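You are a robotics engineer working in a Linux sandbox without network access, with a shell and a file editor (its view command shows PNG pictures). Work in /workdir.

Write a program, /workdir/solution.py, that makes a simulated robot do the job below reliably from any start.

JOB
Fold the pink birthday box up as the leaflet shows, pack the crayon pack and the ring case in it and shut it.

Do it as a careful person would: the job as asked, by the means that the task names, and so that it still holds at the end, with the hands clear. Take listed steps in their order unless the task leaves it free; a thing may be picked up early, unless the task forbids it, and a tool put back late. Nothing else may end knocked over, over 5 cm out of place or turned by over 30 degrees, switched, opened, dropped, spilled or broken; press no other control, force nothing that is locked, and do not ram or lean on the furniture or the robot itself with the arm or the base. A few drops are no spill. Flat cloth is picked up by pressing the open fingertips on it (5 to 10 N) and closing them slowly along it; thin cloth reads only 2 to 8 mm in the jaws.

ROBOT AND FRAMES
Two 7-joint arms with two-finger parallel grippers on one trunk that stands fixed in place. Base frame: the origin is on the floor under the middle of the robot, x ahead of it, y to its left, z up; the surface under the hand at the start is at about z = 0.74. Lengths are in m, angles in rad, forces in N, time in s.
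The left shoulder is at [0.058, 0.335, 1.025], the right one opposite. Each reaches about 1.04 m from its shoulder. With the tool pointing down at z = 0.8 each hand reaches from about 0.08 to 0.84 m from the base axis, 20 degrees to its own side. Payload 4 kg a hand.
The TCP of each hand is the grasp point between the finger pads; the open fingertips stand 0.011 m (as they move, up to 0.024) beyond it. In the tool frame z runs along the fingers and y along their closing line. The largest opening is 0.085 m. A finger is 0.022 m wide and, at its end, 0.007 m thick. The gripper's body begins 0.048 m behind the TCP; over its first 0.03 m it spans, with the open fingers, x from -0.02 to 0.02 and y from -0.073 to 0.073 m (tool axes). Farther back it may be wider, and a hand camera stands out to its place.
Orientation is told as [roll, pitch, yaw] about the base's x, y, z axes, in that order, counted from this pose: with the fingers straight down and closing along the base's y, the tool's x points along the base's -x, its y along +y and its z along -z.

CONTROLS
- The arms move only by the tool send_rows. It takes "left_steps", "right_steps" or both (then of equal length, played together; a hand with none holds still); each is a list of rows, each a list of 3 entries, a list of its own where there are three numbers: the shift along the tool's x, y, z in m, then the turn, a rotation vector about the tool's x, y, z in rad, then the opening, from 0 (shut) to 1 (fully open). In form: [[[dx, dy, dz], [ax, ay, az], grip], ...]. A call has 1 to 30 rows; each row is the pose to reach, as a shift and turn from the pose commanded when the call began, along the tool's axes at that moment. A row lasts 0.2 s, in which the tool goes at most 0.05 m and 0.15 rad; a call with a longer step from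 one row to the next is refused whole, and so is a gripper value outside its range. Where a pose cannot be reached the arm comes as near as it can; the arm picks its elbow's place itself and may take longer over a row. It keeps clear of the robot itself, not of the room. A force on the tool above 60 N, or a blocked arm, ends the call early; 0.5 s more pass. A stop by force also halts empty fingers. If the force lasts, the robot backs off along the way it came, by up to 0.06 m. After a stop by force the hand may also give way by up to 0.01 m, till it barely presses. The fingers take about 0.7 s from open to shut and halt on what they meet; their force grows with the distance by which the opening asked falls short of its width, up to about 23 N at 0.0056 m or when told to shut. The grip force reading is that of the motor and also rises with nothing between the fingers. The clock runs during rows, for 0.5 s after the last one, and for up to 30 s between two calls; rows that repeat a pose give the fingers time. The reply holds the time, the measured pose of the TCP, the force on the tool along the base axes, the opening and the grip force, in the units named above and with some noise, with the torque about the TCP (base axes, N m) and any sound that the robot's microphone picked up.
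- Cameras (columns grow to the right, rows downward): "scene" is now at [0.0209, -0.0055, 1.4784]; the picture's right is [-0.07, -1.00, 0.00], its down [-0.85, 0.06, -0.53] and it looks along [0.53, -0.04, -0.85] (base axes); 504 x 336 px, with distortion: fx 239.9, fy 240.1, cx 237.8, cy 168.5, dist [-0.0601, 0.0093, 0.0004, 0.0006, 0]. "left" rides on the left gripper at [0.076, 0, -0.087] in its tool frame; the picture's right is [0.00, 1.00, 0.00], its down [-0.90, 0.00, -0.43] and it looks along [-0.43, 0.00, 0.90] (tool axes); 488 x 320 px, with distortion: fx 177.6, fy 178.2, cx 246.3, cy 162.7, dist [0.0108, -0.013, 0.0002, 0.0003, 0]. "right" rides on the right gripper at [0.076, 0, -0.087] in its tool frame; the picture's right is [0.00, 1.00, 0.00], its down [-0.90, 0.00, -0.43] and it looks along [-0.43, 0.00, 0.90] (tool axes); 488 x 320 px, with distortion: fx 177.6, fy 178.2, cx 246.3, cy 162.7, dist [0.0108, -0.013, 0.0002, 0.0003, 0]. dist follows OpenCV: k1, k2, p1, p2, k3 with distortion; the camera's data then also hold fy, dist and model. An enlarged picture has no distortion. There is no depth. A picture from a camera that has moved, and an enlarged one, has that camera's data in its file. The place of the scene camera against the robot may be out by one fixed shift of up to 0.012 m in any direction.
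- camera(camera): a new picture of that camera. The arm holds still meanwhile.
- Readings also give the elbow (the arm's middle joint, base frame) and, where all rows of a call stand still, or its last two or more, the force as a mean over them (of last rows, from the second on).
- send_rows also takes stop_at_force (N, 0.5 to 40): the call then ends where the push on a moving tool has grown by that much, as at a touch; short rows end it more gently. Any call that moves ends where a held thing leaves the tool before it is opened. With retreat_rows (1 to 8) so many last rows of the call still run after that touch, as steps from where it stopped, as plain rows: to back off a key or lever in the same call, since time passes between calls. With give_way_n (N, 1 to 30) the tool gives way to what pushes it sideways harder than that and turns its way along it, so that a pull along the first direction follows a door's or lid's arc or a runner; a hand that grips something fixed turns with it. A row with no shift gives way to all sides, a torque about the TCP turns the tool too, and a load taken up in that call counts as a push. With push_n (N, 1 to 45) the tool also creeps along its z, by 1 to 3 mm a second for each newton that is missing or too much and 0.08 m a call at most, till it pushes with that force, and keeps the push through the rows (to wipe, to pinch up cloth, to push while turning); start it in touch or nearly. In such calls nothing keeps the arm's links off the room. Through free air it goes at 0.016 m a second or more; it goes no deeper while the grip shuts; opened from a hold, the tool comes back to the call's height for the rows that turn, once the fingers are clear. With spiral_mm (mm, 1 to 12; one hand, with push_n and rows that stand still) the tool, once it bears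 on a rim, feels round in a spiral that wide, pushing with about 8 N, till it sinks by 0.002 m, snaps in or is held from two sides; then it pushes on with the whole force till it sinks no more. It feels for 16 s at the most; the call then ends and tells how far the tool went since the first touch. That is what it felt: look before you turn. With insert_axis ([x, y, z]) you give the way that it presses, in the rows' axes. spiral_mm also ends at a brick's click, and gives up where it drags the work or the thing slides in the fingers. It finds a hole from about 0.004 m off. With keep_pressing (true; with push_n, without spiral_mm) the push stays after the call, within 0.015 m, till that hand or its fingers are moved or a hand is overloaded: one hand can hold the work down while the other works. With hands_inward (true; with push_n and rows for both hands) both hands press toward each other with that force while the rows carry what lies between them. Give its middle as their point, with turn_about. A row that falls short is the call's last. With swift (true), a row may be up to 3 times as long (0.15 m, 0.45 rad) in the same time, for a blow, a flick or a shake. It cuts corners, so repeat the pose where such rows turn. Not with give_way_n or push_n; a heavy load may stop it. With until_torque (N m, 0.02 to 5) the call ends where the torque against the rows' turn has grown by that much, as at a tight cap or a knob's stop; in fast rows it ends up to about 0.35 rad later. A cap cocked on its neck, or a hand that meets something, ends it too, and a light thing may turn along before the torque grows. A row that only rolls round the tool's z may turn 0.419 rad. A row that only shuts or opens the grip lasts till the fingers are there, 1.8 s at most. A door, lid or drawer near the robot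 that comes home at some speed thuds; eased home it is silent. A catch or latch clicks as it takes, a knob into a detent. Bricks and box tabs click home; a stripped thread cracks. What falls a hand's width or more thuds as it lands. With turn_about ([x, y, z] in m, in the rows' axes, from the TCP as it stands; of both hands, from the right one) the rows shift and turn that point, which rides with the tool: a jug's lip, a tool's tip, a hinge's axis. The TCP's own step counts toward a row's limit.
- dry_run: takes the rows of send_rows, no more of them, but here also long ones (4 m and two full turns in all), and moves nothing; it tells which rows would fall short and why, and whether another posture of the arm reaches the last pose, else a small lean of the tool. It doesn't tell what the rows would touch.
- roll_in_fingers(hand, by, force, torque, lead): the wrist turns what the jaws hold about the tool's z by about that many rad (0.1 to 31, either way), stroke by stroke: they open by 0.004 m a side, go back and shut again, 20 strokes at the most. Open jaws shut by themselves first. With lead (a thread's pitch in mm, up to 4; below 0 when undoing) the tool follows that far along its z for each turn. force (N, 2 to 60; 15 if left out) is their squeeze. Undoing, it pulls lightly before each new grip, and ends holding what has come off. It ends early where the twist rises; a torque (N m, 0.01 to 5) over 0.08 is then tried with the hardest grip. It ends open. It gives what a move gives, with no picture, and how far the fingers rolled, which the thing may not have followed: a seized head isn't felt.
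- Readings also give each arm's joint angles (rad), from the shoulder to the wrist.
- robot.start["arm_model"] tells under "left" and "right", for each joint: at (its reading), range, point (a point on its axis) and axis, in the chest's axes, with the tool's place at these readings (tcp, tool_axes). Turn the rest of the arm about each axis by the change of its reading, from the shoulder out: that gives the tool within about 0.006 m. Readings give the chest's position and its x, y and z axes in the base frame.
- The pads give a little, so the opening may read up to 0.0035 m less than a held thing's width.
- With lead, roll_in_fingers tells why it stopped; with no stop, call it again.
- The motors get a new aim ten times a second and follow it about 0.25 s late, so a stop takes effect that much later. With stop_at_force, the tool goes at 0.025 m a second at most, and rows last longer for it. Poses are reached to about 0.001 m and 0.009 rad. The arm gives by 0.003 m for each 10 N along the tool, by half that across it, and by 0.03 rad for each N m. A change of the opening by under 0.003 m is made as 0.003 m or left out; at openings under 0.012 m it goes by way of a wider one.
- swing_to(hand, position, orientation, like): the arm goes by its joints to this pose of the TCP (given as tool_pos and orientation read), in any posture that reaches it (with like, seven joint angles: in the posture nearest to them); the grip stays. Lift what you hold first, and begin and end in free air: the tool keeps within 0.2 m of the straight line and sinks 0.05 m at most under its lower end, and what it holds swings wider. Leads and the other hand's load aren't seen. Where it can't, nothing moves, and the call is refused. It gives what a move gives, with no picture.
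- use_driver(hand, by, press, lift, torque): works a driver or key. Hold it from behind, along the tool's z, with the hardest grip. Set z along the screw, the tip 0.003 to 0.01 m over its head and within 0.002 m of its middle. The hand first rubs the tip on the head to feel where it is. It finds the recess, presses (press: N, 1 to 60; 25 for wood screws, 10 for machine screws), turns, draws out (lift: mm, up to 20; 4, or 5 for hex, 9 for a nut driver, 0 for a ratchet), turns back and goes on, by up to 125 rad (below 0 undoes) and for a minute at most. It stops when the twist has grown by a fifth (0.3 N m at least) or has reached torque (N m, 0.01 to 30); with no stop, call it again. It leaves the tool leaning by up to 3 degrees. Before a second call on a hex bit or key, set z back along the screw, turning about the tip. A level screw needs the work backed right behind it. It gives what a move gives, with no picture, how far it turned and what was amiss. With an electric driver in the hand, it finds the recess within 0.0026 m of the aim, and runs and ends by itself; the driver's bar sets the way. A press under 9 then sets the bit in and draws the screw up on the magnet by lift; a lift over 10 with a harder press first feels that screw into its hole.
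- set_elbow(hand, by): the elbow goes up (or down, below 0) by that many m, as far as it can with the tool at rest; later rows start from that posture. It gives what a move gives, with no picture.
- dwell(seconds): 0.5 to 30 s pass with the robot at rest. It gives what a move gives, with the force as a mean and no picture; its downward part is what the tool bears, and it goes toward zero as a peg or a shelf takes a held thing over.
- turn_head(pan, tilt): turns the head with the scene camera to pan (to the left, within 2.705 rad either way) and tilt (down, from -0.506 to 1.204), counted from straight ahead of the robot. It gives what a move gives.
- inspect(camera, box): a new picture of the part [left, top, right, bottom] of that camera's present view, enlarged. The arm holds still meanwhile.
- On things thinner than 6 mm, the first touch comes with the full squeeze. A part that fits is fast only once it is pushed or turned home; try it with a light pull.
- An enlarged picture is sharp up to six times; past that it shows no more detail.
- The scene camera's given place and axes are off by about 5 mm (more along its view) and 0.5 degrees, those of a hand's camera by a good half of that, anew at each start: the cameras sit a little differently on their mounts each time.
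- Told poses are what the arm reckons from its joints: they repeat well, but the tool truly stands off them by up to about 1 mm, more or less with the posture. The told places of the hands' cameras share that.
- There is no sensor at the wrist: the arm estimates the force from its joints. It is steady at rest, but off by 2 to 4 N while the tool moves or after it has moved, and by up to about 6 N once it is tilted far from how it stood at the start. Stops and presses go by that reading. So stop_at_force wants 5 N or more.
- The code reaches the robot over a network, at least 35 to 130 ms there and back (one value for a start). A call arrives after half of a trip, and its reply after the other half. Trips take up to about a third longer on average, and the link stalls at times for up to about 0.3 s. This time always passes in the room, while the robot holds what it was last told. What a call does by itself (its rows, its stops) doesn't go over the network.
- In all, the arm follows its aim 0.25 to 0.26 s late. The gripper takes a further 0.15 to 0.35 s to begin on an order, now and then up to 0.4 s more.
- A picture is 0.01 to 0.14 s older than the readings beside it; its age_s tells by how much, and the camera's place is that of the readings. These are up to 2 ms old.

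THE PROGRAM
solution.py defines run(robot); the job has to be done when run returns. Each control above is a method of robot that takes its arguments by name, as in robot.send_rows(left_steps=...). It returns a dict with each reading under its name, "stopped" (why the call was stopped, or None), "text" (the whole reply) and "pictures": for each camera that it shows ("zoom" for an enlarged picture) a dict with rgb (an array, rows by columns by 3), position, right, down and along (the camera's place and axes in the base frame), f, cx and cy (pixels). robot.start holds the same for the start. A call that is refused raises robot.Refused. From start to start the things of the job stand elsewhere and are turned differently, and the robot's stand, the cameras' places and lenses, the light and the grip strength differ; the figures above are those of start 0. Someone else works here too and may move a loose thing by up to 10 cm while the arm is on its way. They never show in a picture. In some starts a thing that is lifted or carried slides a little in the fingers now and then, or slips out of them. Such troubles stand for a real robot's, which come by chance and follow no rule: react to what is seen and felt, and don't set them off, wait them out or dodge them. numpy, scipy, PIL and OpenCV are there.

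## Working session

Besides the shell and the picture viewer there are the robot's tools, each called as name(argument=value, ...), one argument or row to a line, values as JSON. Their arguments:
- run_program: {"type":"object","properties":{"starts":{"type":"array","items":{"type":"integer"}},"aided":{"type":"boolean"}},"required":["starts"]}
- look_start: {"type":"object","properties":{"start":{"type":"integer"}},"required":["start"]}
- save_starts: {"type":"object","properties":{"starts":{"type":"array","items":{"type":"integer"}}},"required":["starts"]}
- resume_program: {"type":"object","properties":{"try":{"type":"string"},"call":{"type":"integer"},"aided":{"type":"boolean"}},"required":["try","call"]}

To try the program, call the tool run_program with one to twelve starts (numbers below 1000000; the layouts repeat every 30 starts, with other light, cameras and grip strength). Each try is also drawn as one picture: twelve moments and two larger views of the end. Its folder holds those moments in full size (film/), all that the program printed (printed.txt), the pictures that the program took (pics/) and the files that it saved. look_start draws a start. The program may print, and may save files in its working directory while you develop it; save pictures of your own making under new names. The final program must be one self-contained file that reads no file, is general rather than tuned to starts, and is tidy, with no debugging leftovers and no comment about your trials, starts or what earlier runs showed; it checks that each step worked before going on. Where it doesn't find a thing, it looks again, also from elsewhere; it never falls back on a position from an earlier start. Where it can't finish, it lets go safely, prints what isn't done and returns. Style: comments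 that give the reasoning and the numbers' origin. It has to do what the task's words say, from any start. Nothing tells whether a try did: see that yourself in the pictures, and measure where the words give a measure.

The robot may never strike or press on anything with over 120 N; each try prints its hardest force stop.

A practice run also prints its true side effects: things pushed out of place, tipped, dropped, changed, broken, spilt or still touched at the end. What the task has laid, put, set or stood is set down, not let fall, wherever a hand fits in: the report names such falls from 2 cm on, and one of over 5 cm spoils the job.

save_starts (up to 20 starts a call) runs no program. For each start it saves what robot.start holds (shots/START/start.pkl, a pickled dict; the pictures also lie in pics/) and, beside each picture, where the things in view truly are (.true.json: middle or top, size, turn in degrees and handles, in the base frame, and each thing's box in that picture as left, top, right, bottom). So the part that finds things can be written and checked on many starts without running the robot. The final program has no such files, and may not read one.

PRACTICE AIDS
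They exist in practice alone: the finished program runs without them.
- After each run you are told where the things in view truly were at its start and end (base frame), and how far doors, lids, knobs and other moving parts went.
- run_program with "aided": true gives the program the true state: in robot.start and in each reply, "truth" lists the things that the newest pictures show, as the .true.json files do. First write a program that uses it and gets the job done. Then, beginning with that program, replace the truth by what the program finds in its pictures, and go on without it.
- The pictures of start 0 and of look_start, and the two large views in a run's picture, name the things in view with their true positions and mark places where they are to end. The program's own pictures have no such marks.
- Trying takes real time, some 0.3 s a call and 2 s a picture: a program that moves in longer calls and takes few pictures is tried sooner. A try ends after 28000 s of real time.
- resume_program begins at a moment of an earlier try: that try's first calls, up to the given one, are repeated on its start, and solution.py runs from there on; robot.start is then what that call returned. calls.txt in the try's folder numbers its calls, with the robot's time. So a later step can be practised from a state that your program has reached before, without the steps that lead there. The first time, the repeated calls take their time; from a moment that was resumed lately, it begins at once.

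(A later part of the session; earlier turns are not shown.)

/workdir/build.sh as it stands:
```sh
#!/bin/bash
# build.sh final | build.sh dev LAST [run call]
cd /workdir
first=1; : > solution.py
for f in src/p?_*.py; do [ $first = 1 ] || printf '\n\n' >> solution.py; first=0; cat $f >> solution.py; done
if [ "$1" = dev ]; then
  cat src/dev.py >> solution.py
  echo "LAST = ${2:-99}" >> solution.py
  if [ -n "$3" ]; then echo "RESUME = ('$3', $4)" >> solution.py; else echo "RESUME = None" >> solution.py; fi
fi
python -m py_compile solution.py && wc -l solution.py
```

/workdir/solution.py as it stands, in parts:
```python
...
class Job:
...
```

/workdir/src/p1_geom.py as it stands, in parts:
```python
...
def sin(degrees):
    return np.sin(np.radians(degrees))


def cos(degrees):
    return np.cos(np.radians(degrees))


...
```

resume_program(
  try="061_start117",
  call=171,
  aided=true,
)

```text
start 117: the program ran to its end; ended at 395 s after 27 calls; force stops 0; side effects: none; picture: runs/063_start117/film.png
truly, at the start (base frame, m): pink birthday box middle [0.469, -0.002, 0.741], turned -69.0 degrees; crayon pack middle [0.634, -0.246, 0.748], turned -48.0 degrees; pink birthday box inside top [0.47, -0.001, 0.743], turned -69.0 degrees; ring case middle [0.404, 0.204, 0.753], turned 156.0 degrees; pink birthday box left back ear middle [0.515, 0.131, 0.741], turned to 0.0 degrees (shut 90.0, open 0.0); pink birthday box left lid wing middle [0.604, 0.154, 0.741], turned to 0.0 degrees (shut 90.0, open 0.0); pink birthday box left side middle [0.43, 0.098, 0.741], turned to -0.0 degrees (shut 90.0, open 0.0); pink birthday box back wall middle [0.555, 0.032, 0.741], turned to -0.0 degrees (shut 90.0, open 0.0); pink birthday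 box lid middle [0.636, 0.063, 0.741], turned to -0.0 degrees (shut 90.0, open 0.0); pink birthday box left front ear middle [0.344, 0.064, 0.741], turned to -0.0 degrees (shut 90.0, open 0.0); pink birthday box lid flap middle [0.713, 0.093, 0.741], turned to 0.0 degrees (shut 90.0, open 0.0); pink birthday box right front ear middle [0.421, -0.135, 0.741], turned to -0.0 degrees (shut 90.0, open 0.0); pink birthday box front wall middle [0.383, -0.035, 0.741], turned to -0.0 degrees (shut 90.0, open 0.0); pink birthday box right side middle [0.508, -0.102, 0.741], turned to -0.0 degrees (shut 90.0, open 0.0); pink birthday box right lid wing middle [0.673, -0.025, 0.741], turned to 0.0 degrees (shut 90.0, open 0.0); pink birthday box right back ear middle [0.593, -0.068, 0.741], turned to 0.0 degrees (shut 90.0, open 0.0)
truly, at the end (base frame, m): pink birthday box middle [0.408, 0.009, 0.742], turned -118.0 degrees; crayon pack middle [0.634, -0.246, 0.748], turned -48.0 degrees; pink birthday box inside top [0.409, 0.008, 0.743], turned -118.0 degrees; ring case middle [0.404, 0.204, 0.753], turned 156.0 degrees; pink birthday box right lid wing middle [0.524, -0.161, 0.742], turned to 0.0 degrees (shut 90.0, open 0.0); pink birthday box left front ear middle [0.376, 0.085, 0.768], turned to 89.6 degrees (shut 90.0, open 0.0); pink birthday box left side middle [0.446, 0.081, 0.767], turned to 89.0 degrees (shut 90.0, open 0.0); pink birthday box right back ear middle [0.441, -0.069, 0.768], turned to 85.2 degrees (shut 90.0, open 0.0); pink birthday box right side middle [0.369, -0.064, 0.767], turned to 89.0 degrees (shut 90.0, open 0.0); screen frame middle [0.7, 0.445, 0.748], turned -10.0 degrees; pink birthday box wall top middle [0.351, 0.038, 0.793],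 turned to 81.3 degrees (shut 90.0, open 0.0); pink birthday box front wall middle [0.348, 0.04, 0.767], turned to 89.5 degrees (shut 90.0, open 0.0); pink birthday box inner wall middle [0.355, 0.037, 0.768], turned to 97.8 degrees (shut 90.0, open 0.0); pink birthday box lid middle [0.566, -0.075, 0.741], turned to 0.1 degrees (shut 90.0, open 0.0); pink birthday box left back ear middle [0.492, 0.025, 0.768], turned to 82.3 degrees (shut 90.0, open 0.0); pink birthday box back wall middle [0.489, -0.034, 0.742], turned to -0.2 degrees (shut 90.0, open 0.0)
truly, parts that move: pink birthday box left back ear turns from 90 (shut) to 0 (open) degrees: 0 at the start, 0 to 83.7 on the way, 82.3 at the end; pink birthday box left lid wing turns from 90 (shut) to 0 (open) degrees: 0 at the start, 0 to 0 on the way, 0 at the end; pink birthday box left side turns from 90 (shut) to 0 (open) degrees: -0 at the start, -0 to 89 on the way, 89 at the end; pink birthday box back wall turns from 90 (shut) to 0 (open) degrees: -0 at the start, -0.2 to 0.2 on the way, -0.2 at the end; pink birthday box lid turns from 90 (shut) to 0 (open) degrees: -0 at the start, -0.1 to 0.1 on the way, 0.1 at the end; pink birthday box left front ear turns from 90 (shut) to 0 (open) degrees: -0 at the start, -0 to 91.2 on the way, 89.6 at the end; pink birthday box lid flap turns from 90 (shut) to 0 (open) degrees: 0 at the start, 0 to 0 on the way, 0 at the end; pink birthday box right front ear turns from 90 (shut) to 0 (open) degrees: -0 at the start, -0 to 91.1 on the way, 89.6 at the end
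  ! 190 :  in row 4 (right hand): the held thing left the tool; , heard: click, click
172 lfe90 ls89 rbe85 rs89 iw98 wt81 fw90 lbe82 rfe90|k0.58
```

```bash
cd /workdir; ./build.sh dev 7 058_start127 190; cat >> solution.py <<'E'
_ff = Job.fold_front
def ff(self):
    self.is_rolled = True
    _ff(self)
Job.fold_front = ff
E
awk '$1>=100 && $1<=125' runs/061_start115/trace.txt | grep -v -E "camera|inspect" | cut -c1-220
```

```text
1714 solution.py
100 183  l [-67.   0.  60.] F[-2.  0. -2.] w80.6 r [35.  0.  6.] F[ 6. -0. 24.] w0.0 lfe=-11 ls=83 lbe=-11 
101 184  l [-68.   0. 110.] F[-1. -0. -1.] w80.6 r [ 35.   0. 110.] F[-1. -0. -1.] w0.0 
102 188  l [-313. -174.  161.] F[-2.  0. -0.] w0.0 r [338. 180. 150.] F[-0.  2. -1.] w0.0 
109 196  l [-132. -101.   70.] F[-3. -2.  0.] w0.0 r [35. -1. 70.] F[-1.  3. -1.] w0.0 
111 198  r [35.  0. 16.] F[0. 2. 0.] w0.0 
112 199  r [35. -0.  6.] F[ 6. -1. 25.] w0.0 
113 201  l [-131. -102.   16.] F[-3.  1. -1.] w0.0 r [35. -0.  6.] F[ 6. -0. 24.] w0.0 
114 207  l [-54. -36.  17.] F[-6. -1. -1.] w0.0 r [35.  7.  6.] F[ 8.  9. 23.] w0.0 b@[ 423.  -38.  741. -124.    0.] lfe=43 ls=93 
115 210  l [-52. -89.  70.] F[-3.  1. -1.] w0.0 r [35.  7.  6.] F[ 7.  9. 23.] w0.0 lfe=22 ls=83 
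116 213  l [-132.  101.   17.] F[-3.  1. -2.] w0.0 r [35.  6.  6.] F[ 7.  9. 23.] w0.0 
117 220  l [-59.  33.  17.] F[-12.  -4.   2.] w0.0 r [36.  2.  6.] F[ 7.  4. 25.] w0.0 b@[ 419.  -36.  741. -124.    0.] ls=96 
118 223  l [-51.  89.  70.] F[-2.  1. -0.] w0.0 r [37.  4.  6.] F[10.  5. 25.] w0.0 b@[ 419.  -39.  741. -125.    0.] ls=83 
119 224  l [-52.  90. 110.] F[-3.  1. -2.] w0.0 r [ 35.  -0. 111.] F[-1.  2. -1.] w0.0 
120 228  l [-312. -174.  149.] F[-1.  1. -1.] w0.0 r [338. 179. 150.] F[ 1.  1. -1.] w0.0 
```

resume_program(
  try="058_start127",
  call=190,
  aided=true,
)

```text
start 127: the program ran to its end; ended at 408 s after 26 calls; force stops 0; side effects: none; picture: runs/064_start127/film.png
truly, at the start (base frame, m): pink birthday box middle [0.465, -0.002, 0.741], turned -71.0 degrees; crayon pack middle [0.465, -0.213, 0.748], turned -120.0 degrees; pink birthday box inside top [0.466, -0.001, 0.743], turned -71.0 degrees; ring case middle [0.678, 0.229, 0.753], turned 119.0 degrees; pink birthday box right side middle [0.499, -0.103, 0.741], turned to -0.0 degrees (shut 90.0, open 0.0); pink birthday box right front ear middle [0.411, -0.133, 0.741], turned to -0.0 degrees (shut 90.0, open 0.0); pink birthday box right back ear middle [0.586, -0.074, 0.741], turned to 0.0 degrees (shut 90.0, open 0.0); pink birthday box left back ear middle [0.517, 0.129, 0.741], turned to 0.0 degrees (shut 90.0, open 0.0); pink birthday box left lid wing middle [0.606, 0.148, 0.741], turned to 0.0 degrees (shut 90.0, open 0.0); pink birthday box left side middle [0.43, 0.1, 0.741], turned to -0.0 degrees (shut 90.0, open 0.0); pink birthday box front wall middle [0.377, -0.031, 0.741], turned to -0.0 degrees (shut 90.0, open 0.0); pink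 birthday box wall top middle [0.35, -0.041, 0.741], turned to -0.0 degrees (shut 90.0, open 0.0); pink birthday box inner wall middle [0.323, -0.05, 0.741], turned to -0.0 degrees (shut 90.0, open 0.0); pink birthday box right lid wing middle [0.668, -0.034, 0.741], turned to 0.0 degrees (shut 90.0, open 0.0); pink birthday box back wall middle [0.552, 0.028, 0.741], turned to -0.0 degrees (shut 90.0, open 0.0); pink birthday box lid middle [0.634, 0.056, 0.741], turned to -0.0 degrees (shut 90.0, open 0.0)
truly, at the end (base frame, m): pink birthday box middle [0.447, 0.031, 0.742], turned -118.0 degrees; crayon pack middle [0.465, -0.213, 0.748], turned -120.0 degrees; pink birthday box inside top [0.448, 0.03, 0.743], turned -118.0 degrees; ring case middle [0.678, 0.229, 0.753], turned 119.0 degrees; pink birthday box left front ear middle [0.416, 0.108, 0.768], turned to 89.6 degrees (shut 90.0, open 0.0); pink birthday box left side middle [0.486, 0.103, 0.767], turned to 88.8 degrees (shut 90.0, open 0.0); pink birthday box right lid wing middle [0.562, -0.14, 0.742], turned to 0.0 degrees (shut 90.0, open 0.0); pink birthday box wall top middle [0.391, 0.061, 0.793], turned to 78.0 degrees (shut 90.0, open 0.0); pink birthday box front wall middle [0.388, 0.063, 0.767], turned to 89.6 degrees (shut 90.0, open 0.0); pink birthday box inner wall middle [0.394, 0.06, 0.769], turned to 101.0 degrees (shut 90.0, open 0.0); pink birthday box right side middle [0.408, -0.041, 0.767], turned to 88.8 degrees (shut 90.0, open 0.0); pink birthday box right back ear middle [0.479, -0.047, 0.768], turned to 85.9 degrees (shut 90.0, open 0.0); pink birthday box left back ear middle [0.531, 0.047, 0.768], turned to 82.6 degrees (shut 90.0, open 0.0); screen frame middle [0.75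, 0.495, 0.748], turned -10.0 degrees; pink birthday box lid middle [0.605, -0.054, 0.742], turned to -0.0 degrees (shut 90.0, open 0.0); pink birthday box back wall middle [0.528, -0.013, 0.742], turned to -0.0 degrees (shut 90.0, open 0.0)
truly, parts that move: pink birthday box right side turns from 90 (shut) to 0 (open) degrees: -0 at the start, -0 to 88.8 on the way, 88.8 at the end; pink birthday box right front ear turns from 90 (shut) to 0 (open) degrees: -0 at the start, -0 to 92.2 on the way, 89.6 at the end; pink birthday box right back ear turns from 90 (shut) to 0 (open) degrees: 0 at the start, 0 to 86 on the way, 85.9 at the end; pink birthday box left back ear turns from 90 (shut) to 0 (open) degrees: 0 at the start, 0 to 83.2 on the way, 82.6 at the end; pink birthday box left lid wing turns from 90 (shut) to 0 (open) degrees: 0 at the start, 0 to 0 on the way, 0 at the end; pink birthday box left side turns from 90 (shut) to 0 (open) degrees: -0 at the start, -0 to 88.8 on the way, 88.8 at the end; pink birthday box front wall turns from 90 (shut) to 0 (open) degrees: -0 at the start, -0 to 90.5 on the way, 89.6 at the end; pink birthday box wall top turns from 90 (shut) to 0 (open) degrees: -0 at the start, -0 to 79.6 on the way, 78 at the end
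191 lfe90 ls89 wt78 iw101 fw90 rs89 rbe86 lbe83 rfe90|k0.57
```

```bash
cd /workdir; awk '/== 3/{p=1} /== 4/{p=0} p' runs/061_start115/trace.txt | grep -v -E "camera$|camera $|inspect" | cut -c1-220 | head -60; echo; awk '/== 3/{p=1} /== 4/{p=0} p' runs/061_start119/trace.txt | grep -v -E "camera$|camera $|inspect" | cut -c1-220 | head -30; cat runs/061_start115/printed.txt | cut -c1-300
```

```text
== 3 folding the left ears in
    fit share 0.87 ls=83 lfe=-12 lbe=-11 err [ 2.   1.1 -0.5] {'rs': -7, 'rbe': 8}
    fit share 0.87  err [ 1.9  1.1 -0.5] {'rs': -7, 'rbe': 8}
    thing scene crayon pack (array([ 340., -234.,  136.,    0.]), np.float64(0.9)) err [ 0.2  2.5 -1.2]
    thing scene ring case (array([521., 174.,  46.,   0.]), np.float64(1.4)) err [6.5 0.5 2.9]
109 196  l [-132. -101.   70.] F[-3. -2.  0.] w0.0 r [35. -1. 70.] F[-1.  3. -1.] w0.0 
111 198  r [35.  0. 16.] F[0. 2. 0.] w0.0 
112 199  r [35. -0.  6.] F[ 6. -1. 25.] w0.0 
113 201  l [-131. -102.   16.] F[-3.  1. -1.] w0.0 r [35. -0.  6.] F[ 6. -0. 24.] w0.0 
114 207  l [-54. -36.  17.] F[-6. -1. -1.] w0.0 r [35.  7.  6.] F[ 8.  9. 23.] w0.0 b@[ 423.  -38.  741. -124.    0.] lfe=43 ls=93 
115 210  l [-52. -89.  70.] F[-3.  1. -1.] w0.0 r [35.  7.  6.] F[ 7.  9. 23.] w0.0 lfe=22 ls=83 
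116 213  l [-132.  101.   17.] F[-3.  1. -2.] w0.0 r [35.  6.  6.] F[ 7.  9. 23.] w0.0 
117 220  l [-59.  33.  17.] F[-12.  -4.   2.] w0.0 r [36.  2.  6.] F[ 7.  4. 25.] w0.0 b@[ 419.  -36.  741. -124.    0.] ls=96 
118 223  l [-51.  89.  70.] F[-2.  1. -0.] w0.0 r [37.  4.  6.] F[10.  5. 25.] w0.0 b@[ 419.  -39.  741. -125.    0.] ls=83 
119 224  l [-52.  90. 110.] F[-3.  1. -2.] w0.0 r [ 35.  -0. 111.] F[-1.  2. -1.] w0.0 
120 228  l [-312. -174.  149.] F[-1.  1. -1.] w0.0 r [338. 179. 150.] F[ 1.  1. -1.] w0.0 
    fit share 0.15 ls=111 lfe=5 lbe=8 err [-25.   44.    6.6] {'ls': 28, 'lfe': -16, 'rs': -6, 'rfe': 19, 'rbe': 8}
    fit share 0.82 ls=83 lfe=22 lbe=-11 err [ 1.1  0.5 -1. ] {'rs': -6, 'rfe': 19, 'rbe': 8}
    fit share 0.82  err [ 1.3  0.3 -1. ] {'rs': -6, 'rfe': 19, 'rbe': 8}
    thing scene crayon pack (array([ 340., -234.,  136.,    0.]), np.float64(1.0)) err [ 0.1  2.4 -1. ]
    thing scene ring case (array([520., 174.,  47.,   0.]), np.float64(1.4)) err [6.2 0.3 3.9]
127 236  l [-85.   1.  69.] F[-1.  0.  2.] w35.8 
129 239  l [-86.  -0.  35.] F[-2.  0.  0.] w3.2 b@[ 418.  -37.  742. -126.    0.] 
130 241  l [-112.  -55.   34.] F[-2.  0.  1.] w2.9 b@[ 399.   10.  742. -118.    0.] 
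131 243  l [-85.   0.  33.] F[-1. -0.  1.] w35.5 
132 244  l [-85.   0. 110.] F[-2. -0. -2.] w35.5 r [335. 178. 150.] F[ 0. -0. -2.] w0.0 
133 246  l [-318. -169.  151.] F[-1.  1. -1.] w0.0 r [335. 178. 150.] F[ 0. -1. -1.] w0.0 
    fit share 0.84  err [ 1.9  0.2 -0.8] {'rs': -6, 'rbe': 8}
    thing scene crayon pack (array([ 340., -233.,  136.,    0.]), np.float64(0.9)) err [ 0.1  2.6 -1.2]
    thing scene ring case (array([520., 174.,  46.,   0.]), np.float64(1.3)) err [6.2 0.4 2.6]
136 251  l [-105. -104.   70.] F[-2.  1. -1.] w0.0 r [35.  0. 70.] F[0. 1. 0.] w0.0 
138 252  r [35.  0. 16.] F[-1.  0.  0.] w0.0 
139 254  r [35. -1.  6.] F[ 6. -1. 24.] w0.0 
140 255  l [-104. -104.   17.] F[-3.  1.  0.] w0.0 r [35. -0.  6.] F[ 6. -1. 24.] w0.0 
141 262  l [-43. -51.  17.] F[-1.  0. -1.] w0.0 r [35. -0.  6.] F[ 5. -1. 24.] w0.0 lfe=128 ls=74 
142 264  l [-51. -90.  70.] F[-2. -0. -1.] w0.0 r [34. -0.  6.] F[ 5. -1. 24.] w0.0 lfe=87 
143 267  l [-132.  101.   17.] F[-2.  0. -1.] w0.0 r [34. -0.  6.] F[ 5. -2. 25.] w0.0 
144 274  l [-52.  36.  17.] F[-0.  0. -0.] w0.0 r [34. -0.  6.] F[ 4. -1. 24.] w0.0 lbe=147 
145 277  l [-51.  90.  70.] F[-2.  0. -1.] w0.0 r [34. -0.  6.] F[ 4. -1. 24.] w0.0 lbe=85 
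146 278  l [-51.  90. 110.] F[-3. -1.  0.] w0.0 r [ 35.   0. 110.] F[ 0.  1. -1.] w0.0 
147 282  l [-314. -173.  149.] F[-2. -0. -1.] w0.0 r [334. 183. 150.] F[-1. -0. -0.] w0.0 
    fit share 0.84 ls=74 lfe=89 lbe=85 err [ 1.7  0.7 -0.8] {'rs': -6, 'rbe': 8}

== 3 folding the left ears in
    fit share 0.89 ls=82 lfe=-12 lbe=-12 err [ 0.3  0.  -0.3] 
    fit share 0.90  err [ 0.6  0.1 -0.3] 
    thing scene crayon pack (array([ 393., -183.,   51.,    0.]), np.float64(1.3)) err [ 3.4  1.6 -1.4]
    thing scene ring case (array([502., 259.,   2.,   0.]), np.float64(1.3)) err [ 3.4  1.3 -4.6]
83 158  l [-131. -101.   70.] F[-1. -1. -1.] w0.0 r [35. -1. 69.] F[ 0. -0.  2.] w0.0 
85 159  r [35. -1. 16.] F[ 1. -1.  0.] w0.0 
86 160  r [35. -0.  6.] F[ 8. -3. 23.] w0.0 
87 162  l [-131. -102.   17.] F[-2. -1.  0.] w0.0 r [34. -0.  6.] F[ 8. -4. 23.] w0.0 
88 168  l [-52. -36.  17.] F[-4. -2. -1.] w0.0 r [34.  8.  6.] F[ 5.  9. 21.] w0.0 b@[ 462.  -13.  741. -123.    0.] ls=92 lfe=55 
89 171  l [-52. -90.  70.] F[-2.  0. -2.] w0.0 r [33.  8.  6.] F[ 5.  8. 20.] w0.0 ls=83 lfe=33 
90 174  l [-131.  101.   17.] F[-3. -2. -1.] w0.0 r [33.  8.  6.] F[ 5.  8. 21.] w0.0 
91 181  l [-59.  33.  17.] F[-10.  -6.   1.] w0.0 r [36. -0.  6.] F[ 9. -1. 25.] w0.0 b@[ 453.  -13.  741. -123.    0.] ls=94 
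92 184  l [-52.  90.  70.] F[-3. -1. -2.] w0.0 r [37.  4.  6.] F[11.  2. 21.] w0.0 b@[ 455.  -21.  741. -128.    0.] ls=83 
93 185  l [-51.  90. 110.] F[-2. -1. -1.] w0.0 r [ 35.  -0. 110.] F[1. 0. 0.] w0.0 
94 189  l [-275. -196.  150.] F[-0.  0. -1.] w0.0 r [375. 154. 150.] F[ 0. -0.  1.] w0.0 
    fit share 0.07 ls=110 lfe=7 lbe=12 err [-24.7  45.6   8.6] {'ls': 27, 'lfe': -26}
    fit share 0.90 ls=82 lfe=34 lbe=-12 err [-0.   0.2 -0.1] 
    fit share 0.90  err [ 0.1  0.1 -0.2] 
    thing scene crayon pack (array([ 394., -183.,   51.,    0.]), np.float64(1.1)) err [ 4.1  2.1 -1.1]
    thing scene ring case (array([502., 259.,   2.,   0.]), np.float64(1.3)) err [ 3.5  1.5 -4.9]
101 196  r [84. -1. 69.] F[ 0. -1.  1.] w36.4 
103 199  r [84. -0. 35.] F[1. 1. 1.] w2.9 
104 201  r [ 49. -31.  34.] F[ 1. -0. -1.] w2.9 b@[ 440.   35.  742. -118.    0.] 
105 204  r [84. -0. 33.] F[ 2. -1.  0.] w36.0 
106 205  l [-276. -193.  150.] F[-1. -0. -1.] w0.0 r [ 85.   0. 111.] F[-0. -2. -0.] w36.0 
107 208  l [-276. -193.  150.] F[-1. -1. -2.] w0.0 r [376. 155. 151.] F[ 0. -0. -0.] w0.0 
    fit share 0.88  err [ 1.   0.6 -0.1] 
    thing scene crayon pack (array([ 394., -184.,   51.,    0.]), np.float64(1.3)) err [ 3.7  1.5 -1.1]
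    thing scene ring case (array([502., 259.,   2.,   0.]), np.float64(1.3)) err [ 3.5  1.4 -4.7]
cal [-1.1  0.4 -1.1]
0|24 rs84|87 ls83|  ? fit 122 share 0.15 ls=111 lfe=5 lbe=8 err [-25.   44.    6.6] {'ls': 28, 'lfe': -16, 'rs': -6, 'rfe': 19, 'rbe': 8}
  ? fit 124 share 0.82 ls=83 lfe=22 lbe=-11 err [ 1.1  0.5 -1. ] {'rs': -6, 'rfe': 19, 'rbe': 8}
  ? fit 126 share 0.82  err [ 1.3  0.3 -1. ] {'rs': -6, 'rfe': 19, 'rbe': 8}
104 lfe87 ls74 lbe85|149 rbe85 rs75 rfe85|167 ls84 rs85|  ! 242 :  in row 4 (right hand): the held thing left the tool; , heard: click, click
180 fw90 wt79 iw100|250 lw99|267 rw99|284 f54|312|330|348 lbe90 rw91 bw89 l93 f87|k0.59
```

```bash
cd /workdir; python - <<'E'
import glob,re
for f in sorted(glob.glob('runs/0[56]*_start*/trace.txt')):
    t=open(f).read()
    for m in re.finditer(r'== [34] folding the (\w+) ears in\n(.*?)(?=== \d|\Z)',t,re.S):
        L=m.group(2)
        first=re.search(r'fit share \S+ (.*?) err',L)
        b=re.findall(r'^(\d+) .*b@\[([^]]*)\]',L,re.M)
        e=re.findall(r'\b[lr][fb]e=(\d\d\d)\b',''.join(l for l in L.splitlines() if l[:1].isdigit()))
        print(f.split('/')[1][4:], m.group(1)[0], first.group(1), e, b[:1], end=' || ' if m.group(1)=='left' else '\n')
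E
```

```text
start14 l ls=83 lfe=-15 lbe=-15 ['149', '147'] [] || start14 r rs=84 rfe=-18 rbe=-16 ['152', '150'] [('120', ' 425.   13.  741. -120.    0.')]
start2 l ls=84 lfe=-13 lbe=-13 ['150', '146'] [] || start2 r rs=84 rfe=-18 rbe=-16 ['149', '146'] [('133', ' 423.  -14.  741. -118.    0.')]
start3 l ls=83 lfe=-12 lbe=-12 ['151', '146'] [] || start3 r rs=85 rfe=-23 rbe=-22 ['146', '146'] [('133', ' 404.  -15.  741. -118.    0.')]
start100 l ls=84 lfe=-14 lbe=-14 ['151', '147'] [] || start100 r rs=85 rfe=-21 rbe=-19 ['149', '147'] [('121', ' 403.   12.  741. -118.    0.')]
start101 l ls=83 lfe=-15 lbe=-14 ['146', '145'] [] || start101 r rs=86 rfe=-21 rbe=-19 ['146', '146'] []
start102 l ls=83 lfe=-14 lbe=-14 ['147', '145'] [] || start102 r rs=85 rfe=-16 rbe=-15 ['153', '151'] [('152', ' 405.   10.  741. -119.    0.')]
start103 l ls=82 lfe=-12 lbe=-11 ['150', '147'] [] || start103 r rs=86 rfe=-20 rbe=-18 ['154', '149'] [('119', ' 405.   12.  741. -120.    0.')]
start105 l ls=83 lfe=-14 lbe=-13 ['151', '147'] [('102', ' 404.    6.  741. -117.    0.')] || start105 r rs=85 rfe=-20 rbe=-18 ['146', '147'] []
start106 l ls=83 lfe=-12 lbe=-12 ['148', '147'] [] || start106 r rs=85 rfe=-18 rbe=-16 ['148', '149'] [('137', ' 403.   10.  741. -119.    0.')]
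start107 l ls=83 lfe=-14 lbe=-13 ['148', '147'] [('88', ' 403.   10.  741. -118.    0.')] || start107 r rs=84 rfe=-19 rbe=-17 ['149', '149'] []
start108 l ls=83 lfe=-16 lbe=-15 ['144', '146'] [] || start108 r rs=85 rfe=-14 rbe=-14 ['149', '150'] [('119', ' 406.   36.  741. -119.    0.')]
start120 l ls=84 lfe=-13 lbe=-13 ['147', '148'] [] || start120 r rs=84 rfe=-19 rbe=-16 ['147', '147'] [('107', ' 443.   11.  741. -118.    0.')]
start121 l ls=84 lfe=-18 lbe=-17 ['148', '147'] [] || start121 r rs=84 rfe=-19 rbe=-17 ['153', '149'] [('106', ' 404.   12.  741. -119.    0.')]
start124 l ls=83 lfe=-13 lbe=-13 ['148', '147'] [] || start124 r rs=86 rfe=-23 rbe=-20 ['147', '148'] [('119', ' 401.    9.  741. -118.    0.')]
start125 l ls=83 lfe=-16 lbe=-16 ['145', '143'] [] || start125 r rs=85 rfe=-19 rbe=-17 ['149', '146'] [('119', ' 404.   10.  741. -119.    0.')]
start126 l ls=82 lfe=-11 lbe=-11 ['147', '148'] [('102', ' 399.   11.  741. -118.    0.')] || start126 r rs=86 rfe=-22 rbe=-19 ['146', '147'] []
start127 l ls=82 lfe=-12 lbe=-11 ['148', '147'] [('88', ' 441.   35.  741. -118.    0.')] || start127 r rs=85 rfe=-19 rbe=-16 ['148', '148'] []
start128 l ls=83 lfe=-12 lbe=-12 ['147', '146'] [] || start128 r rs=85 rfe=-22 rbe=-20 ['144', '146'] []
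start129 l ls=81 lfe=-10 lbe=-10 ['147', '149'] [('89', ' 402.    9.  741. -118.    0.')] || start129 r rs=78 rfe=-0 rbe=-9 ['147', '149'] []
start109 l ls=83 lfe=-12 lbe=-12 ['147', '147'] [('101', ' 400.  -16.  741. -118.    0.')] || start109 r rs=86 rfe=-22 rbe=-20 ['146', '147'] []
start110 l ls=82 lfe=-13 lbe=-13 ['150', '147'] [] || start110 r rs=78 rfe=-1 rbe=-10 ['149', '147'] [('120', ' 403.   11.  741. -119.    0.')]
start112 l ls=82 lfe=-12 lbe=-12 ['149', '148'] [('101', ' 399.   10.  741. -118.    0.')] || start112 r rs=86 rfe=-21 rbe=-19 ['148', '148'] []
start113 l ls=84 lfe=-14 lbe=-13 ['149', '147'] [] || start113 r rs=84 rfe=-18 rbe=-15 ['148', '149'] [('120', ' 403.   11.  741. -117.    0.')]
start114 l ls=83 lfe=-13 lbe=-12 ['149', '148'] [] || start114 r rs=86 rfe=-23 rbe=-21 ['149', '148'] [('106', ' 401.   10.  741. -118.    0.')]
start115 l ls=83 lfe=-12 lbe=-11 ['128', '147'] [('114', ' 423.  -38.  741. -124.    0.')] || start115 r rs=84 rfe=-21 rbe=-19 ['147', '147'] []
start116 l ls=83 lfe=-14 lbe=-13 ['149', '147'] [] || start116 r rs=77 rfe=-1 rbe=-11 ['147', '146'] [('106', ' 422.   11.  741. -118.    0.')]
start117 l ls=82 lfe=-12 lbe=-11 ['150', '147'] [] || start117 r rs=85 rfe=-20 rbe=-18 ['147', '147'] [('106', ' 402.   11.  741. -118.    0.')]
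start118 l ls=83 lfe=-14 lbe=-12 ['149', '147'] [] || start118 r rs=85 rfe=-22 rbe=-19 ['149', '148'] []
start119 l ls=82 lfe=-12 lbe=-12 ['112', '147'] [('88', ' 462.  -13.  741. -123.    0.')] || start119 r rs=85 rfe=-16 rbe=-16 ['149', '148'] [('133', ' 442.   36.  741. -119.    0.')]
```

```bash
cd /workdir; grep -l "thud\|slipped" runs/0[56]*/trace.txt runs/0[56]*/printed.txt; grep -h "Trying again" runs/0[56]*/printed.txt | sed -E 's/.*Trying again/Trying again/' | cut -c1-130 | sort | uniq -c; awk '/== 10/{p=1} /== 12/{p=0} p' runs/054_start103/trace.txt | grep -v -E "camera$|camera $|inspect" | cut -c1-220 | head -50
```

```text
      8 Trying again: a pose was out of reach.
      2 Trying again: stopped in row 16 (right hand): the arm was blocked; the commanded pose is now the measured one.
      1 Trying again: stopped in row 8 (right hand): the held thing left the tool; the commanded pose is now the measured one.
      3 Trying again: the box is not where it was.
      1 Trying again: the crayon pack is not where it was.
== 10 packing the crayon pack
    fit share 0.91  err [ 2.6  0.1 -0.3] {'wt': 5, 'f': -6, 'lbe': 4}
    thing scene crayon pack (array([ 507., -286.,  163.,    0.]), np.float64(1.0)) err [4.9 0.7 1.6]
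    thing scene crayon pack (array([ 507., -286.,  163.,    0.]), np.float64(1.0)) err [4.9 0.7 1.6]
248 491  r [213. 228.  59.] F[-1. -0.  0.] w82.5 
    thing right crayon pack (array([ 505., -286.,  161.,    0.]), np.float64(0.6)) err [2.7 0.8 0.3]
250 492  r [213. 226.  71.] F[-1. -1. -1.] w82.5 
251 496  r [214. 226.   6.] F[-3. -0.  0.] w82.5 
252 497  r [214. 226.  15.] F[-3. -1. -0.] w54.8 
253 499  r [172. 177.  72.] F[-2. -1.  0.] w49.5 cp@[ 494. -258.  748.  160.    0.] {'stopped': 'stopped in row 8 (right hand): the held thing left the tool; the commanded pose is now the measured one'}
254 501  l [-300. -197.  148.] F[1. 1. 0.] w0.0 r [172. 177. 110.] F[-2. -2.  1.] w49.5 
255 503  l [-300. -196.  150.] F[1. 1. 0.] w0.0 r [339. 177. 152.] F[ 0. -0. -1.] w0.0 
    fit share 0.90  err [ 2.4 -0.1 -0.3] {'wt': 5, 'f': -6, 'lbe': 4}
    thing scene crayon pack (array([ 498., -258.,  162.,    0.]), np.float64(1.1)) err [4.3 0.3 2.3]
    thing scene crayon pack (array([ 498., -258.,  162.,    0.]), np.float64(1.1)) err [4.3 0.4 2.3]
260 506  r [191. 206.  59.] F[-2. -0.  0.] w82.7 
    thing right crayon pack (array([ 496., -258.,  160.,    0.]), np.float64(0.6)) err [2.3 0.2 0.3]
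262 507  r [192. 204.  70.] F[-2. -1. -0.] w82.7 
263 511  r [193. 204.   6.] F[ 0. -0. -1.] w82.7 
264 513  r [193. 204.  15.] F[-2. -1. -0.] w54.8 
265 517  r [25.  4. 71.] F[-2. -2. -2.] w54.8 cp@[407. -12. 815. 150.   0.] 
266 518  r [24.  4. 71.] F[-2. -2. -2.] w54.8 
267 521  r [25.  4.  8.] F[-1. -0.  1.] w54.8 cp@[407. -11. 751. 150.   0.] 
268 522  r [25.  4.  4.] F[-4. -1.  2.] w64.5 
269 524  l [-300. -196.  150.] F[ 1.  1. -1.] w0.0 r [ 24.   4. 110.] F[-2. -0.  0.] w64.5 
270 527  l [-300. -196.  150.] F[ 2.  0. -1.] w0.0 r [337. 177. 156.] F[-2. -1. -2.] w0.0 
    fit share 0.93  err [ 2.8 -0.1 -0.3] {'wt': 5, 'f': -6}
    thing scene crayon pack (array([414., -12., 148.,   0.]), np.float64(1.3)) err [ 7.7 -0.2 -1. ]
    thing scene crayon pack (array([412., -12., 148.,   3.]), np.float64(1.3)) err [ 6.1 -0.2 -1. ]
== 11 packing the ring case
    fit share 0.93  err [ 2.8 -0.1 -0.2] {'wt': 5, 'f': -6}
    thing scene ring case (array([467., 197.,  53.,   0.]), np.float64(1.5)) err [4.7 1.5 3. ]
    thing scene ring case (array([466., 196.,  52.,   0.]), np.float64(1.6)) err [4.1 0.7 2.1]
278 531  l [-184.  -51.   58.] F[1. 0. 0.] w82.1 
    thing left ring case (array([459., 195., 141.,   0.]), np.float64(1.5)) err [-2.7  0.   1.3]
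280 532  l [-180.  -56.   70.] F[ 1.  1. -1.] w82.1 
281 535  l [-180.  -56.    9.] F[ 1.  0. -0.] w82.1 
282 538  l [-180.  -56.   18.] F[ 1.  1. -0.] w50.4 
283 542  l [-36.   3.  74.] F[ 1.  0. -1.] w50.4 rc@[439.  44. 820.  59.   0.] 
284 543  l [-36.   3.  75.] F[ 1.  1. -0.] w50.4 
285 546  l [-36.   3.  11.] F[2. 1. 0.] w50.4 rc@[439.  44. 756.  59.   0.] 
286 548  l [-35.   3.   8.] F[ 2. -0. -0.] w59.2 
287 549  l [-36.   3. 110.] F[ 1.  1. -1.] w59.2 r [338. 177. 149.] F[-1. -1. -1.] w0.0 
288 552  l [-302. -195.  155.] F[ 1.  1. -1.] w0.0 r [338. 177. 149.] F[-1. -1. -2.] w0.0 
    fit share 0.93  err [ 2.8 -0.2 -0.2] {'wt': 5, 'f': -6, 'lbe': 4}
    thing scene ring case (array([446.,  46.,  55.,   0.]), np.float64(1.2)) err [ 7.5  2.3 -4.3]
    thing scene ring case (array([445.,  46.,  55.,   3.]), np.float64(1.2)) err [ 5.7  2.1 -4.3]
```

```bash
cd /workdir; python - <<'E'
import glob,re,pickle,numpy as np
for f in sorted(glob.glob('runs/0[56]*_start*/')):
    fits=sorted(glob.glob(f+'fit_*.pkl'))
    t=open(f+'trace.txt').read()
    if '== 12' not in t or '== 10' not in t: continue
    st={}
    for k,v in re.findall(r'\b(b|cp|rc)@\[([^]]*)\]',t.split('== 12')[0]): st[k]=np.array(v.split(),float)
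    b=st['b']; c,s=np.cos(np.radians(b[3])),np.sin(np.radians(b[3]))
    o=[]
    for k in('cp','rc'):
        if k not in st: continue
        d=st[k][:2]-b[:2]
        o.append('%s %4.0f %4.0f z%.0f yaw%4.0f tilt%.0f'%(k,c*d[0]+s*d[1],-s*d[0]+c*d[1],st[k][2],(st[k][3]-b[3]+45)%90-45,st[k][4]))
    print(f.split('/')[1],*o,sep=' | ')
E
```

```text
051_start14 | cp   24    6 z752 yaw   0 tilt0 | rc  -38    6 z756 yaw   0 tilt0
051_start2 | cp   25    5 z751 yaw   1 tilt0 | rc  -37    5 z756 yaw   1 tilt0
051_start3 | cp   22    5 z751 yaw  -1 tilt0 | rc  -39    6 z756 yaw  -1 tilt0
054_start100 | cp   24    5 z751 yaw   0 tilt0 | rc  -33    7 z756 yaw   0 tilt0
054_start101 | cp   24    5 z751 yaw   0 tilt0 | rc  -36    5 z756 yaw   0 tilt0
054_start102 | cp   24    7 z752 yaw   0 tilt0 | rc  -37    5 z756 yaw  -1 tilt0
054_start103 | cp   24    5 z751 yaw   0 tilt0 | rc  -40    5 z756 yaw  -1 tilt0
054_start105 | cp   25    5 z751 yaw  -1 tilt0 | rc  -40    4 z756 yaw   0 tilt0
054_start106 | cp   23    5 z752 yaw   0 tilt0 | rc  -38    4 z756 yaw   1 tilt0
054_start107 | cp   26    5 z751 yaw  -1 tilt0 | rc  -37    5 z756 yaw   0 tilt0
054_start108 | cp   24    6 z751 yaw   0 tilt0 | rc  -37    5 z756 yaw   0 tilt0
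058_start120 | cp   23    6 z751 yaw   0 tilt0 | rc  -38    4 z756 yaw   1 tilt0
058_start121 | cp   25    6 z751 yaw   0 tilt0 | rc  -34    6 z756 yaw   0 tilt0
058_start124 | cp   23    6 z751 yaw   0 tilt0 | rc  -37    5 z756 yaw   1 tilt0
058_start125 | cp   25    6 z751 yaw   0 tilt0 | rc  -36    5 z756 yaw  -2 tilt0
058_start126 | cp   23    7 z753 yaw   0 tilt0 | rc  -40    4 z757 yaw   0 tilt0
058_start128 | cp   24    5 z751 yaw   1 tilt0 | rc  -39    5 z756 yaw   1 tilt0
058_start129 | cp   23    6 z751 yaw   0 tilt0 | rc  -41    4 z756 yaw   0 tilt1
061_start109 | cp   24    4 z751 yaw   0 tilt0 | rc  -37    6 z756 yaw   0 tilt0
061_start110 | cp   23    6 z751 yaw   0 tilt0 | rc  -38    5 z756 yaw  -1 tilt0
061_start112 | cp   23    6 z751 yaw   0 tilt0 | rc  -37    5 z756 yaw   0 tilt0
061_start113 | cp   24    5 z751 yaw   0 tilt0 | rc  -35    5 z756 yaw   0 tilt0
061_start114 | cp   24    6 z751 yaw   0 tilt0 | rc  -37    6 z756 yaw   1 tilt0
061_start115 | cp   22    5 z751 yaw  -1 tilt0 | rc  -43    5 z756 yaw   0 tilt0
061_start116 | cp   24    6 z751 yaw   0 tilt0 | rc  -37    6 z756 yaw   1 tilt0
061_start118 | cp   24    5 z751 yaw   0 tilt0 | rc  -37    6 z757 yaw   1 tilt0
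061_start119 | cp   24    6 z751 yaw   0 tilt0 | rc  -38    4 z757 yaw   1 tilt0
```

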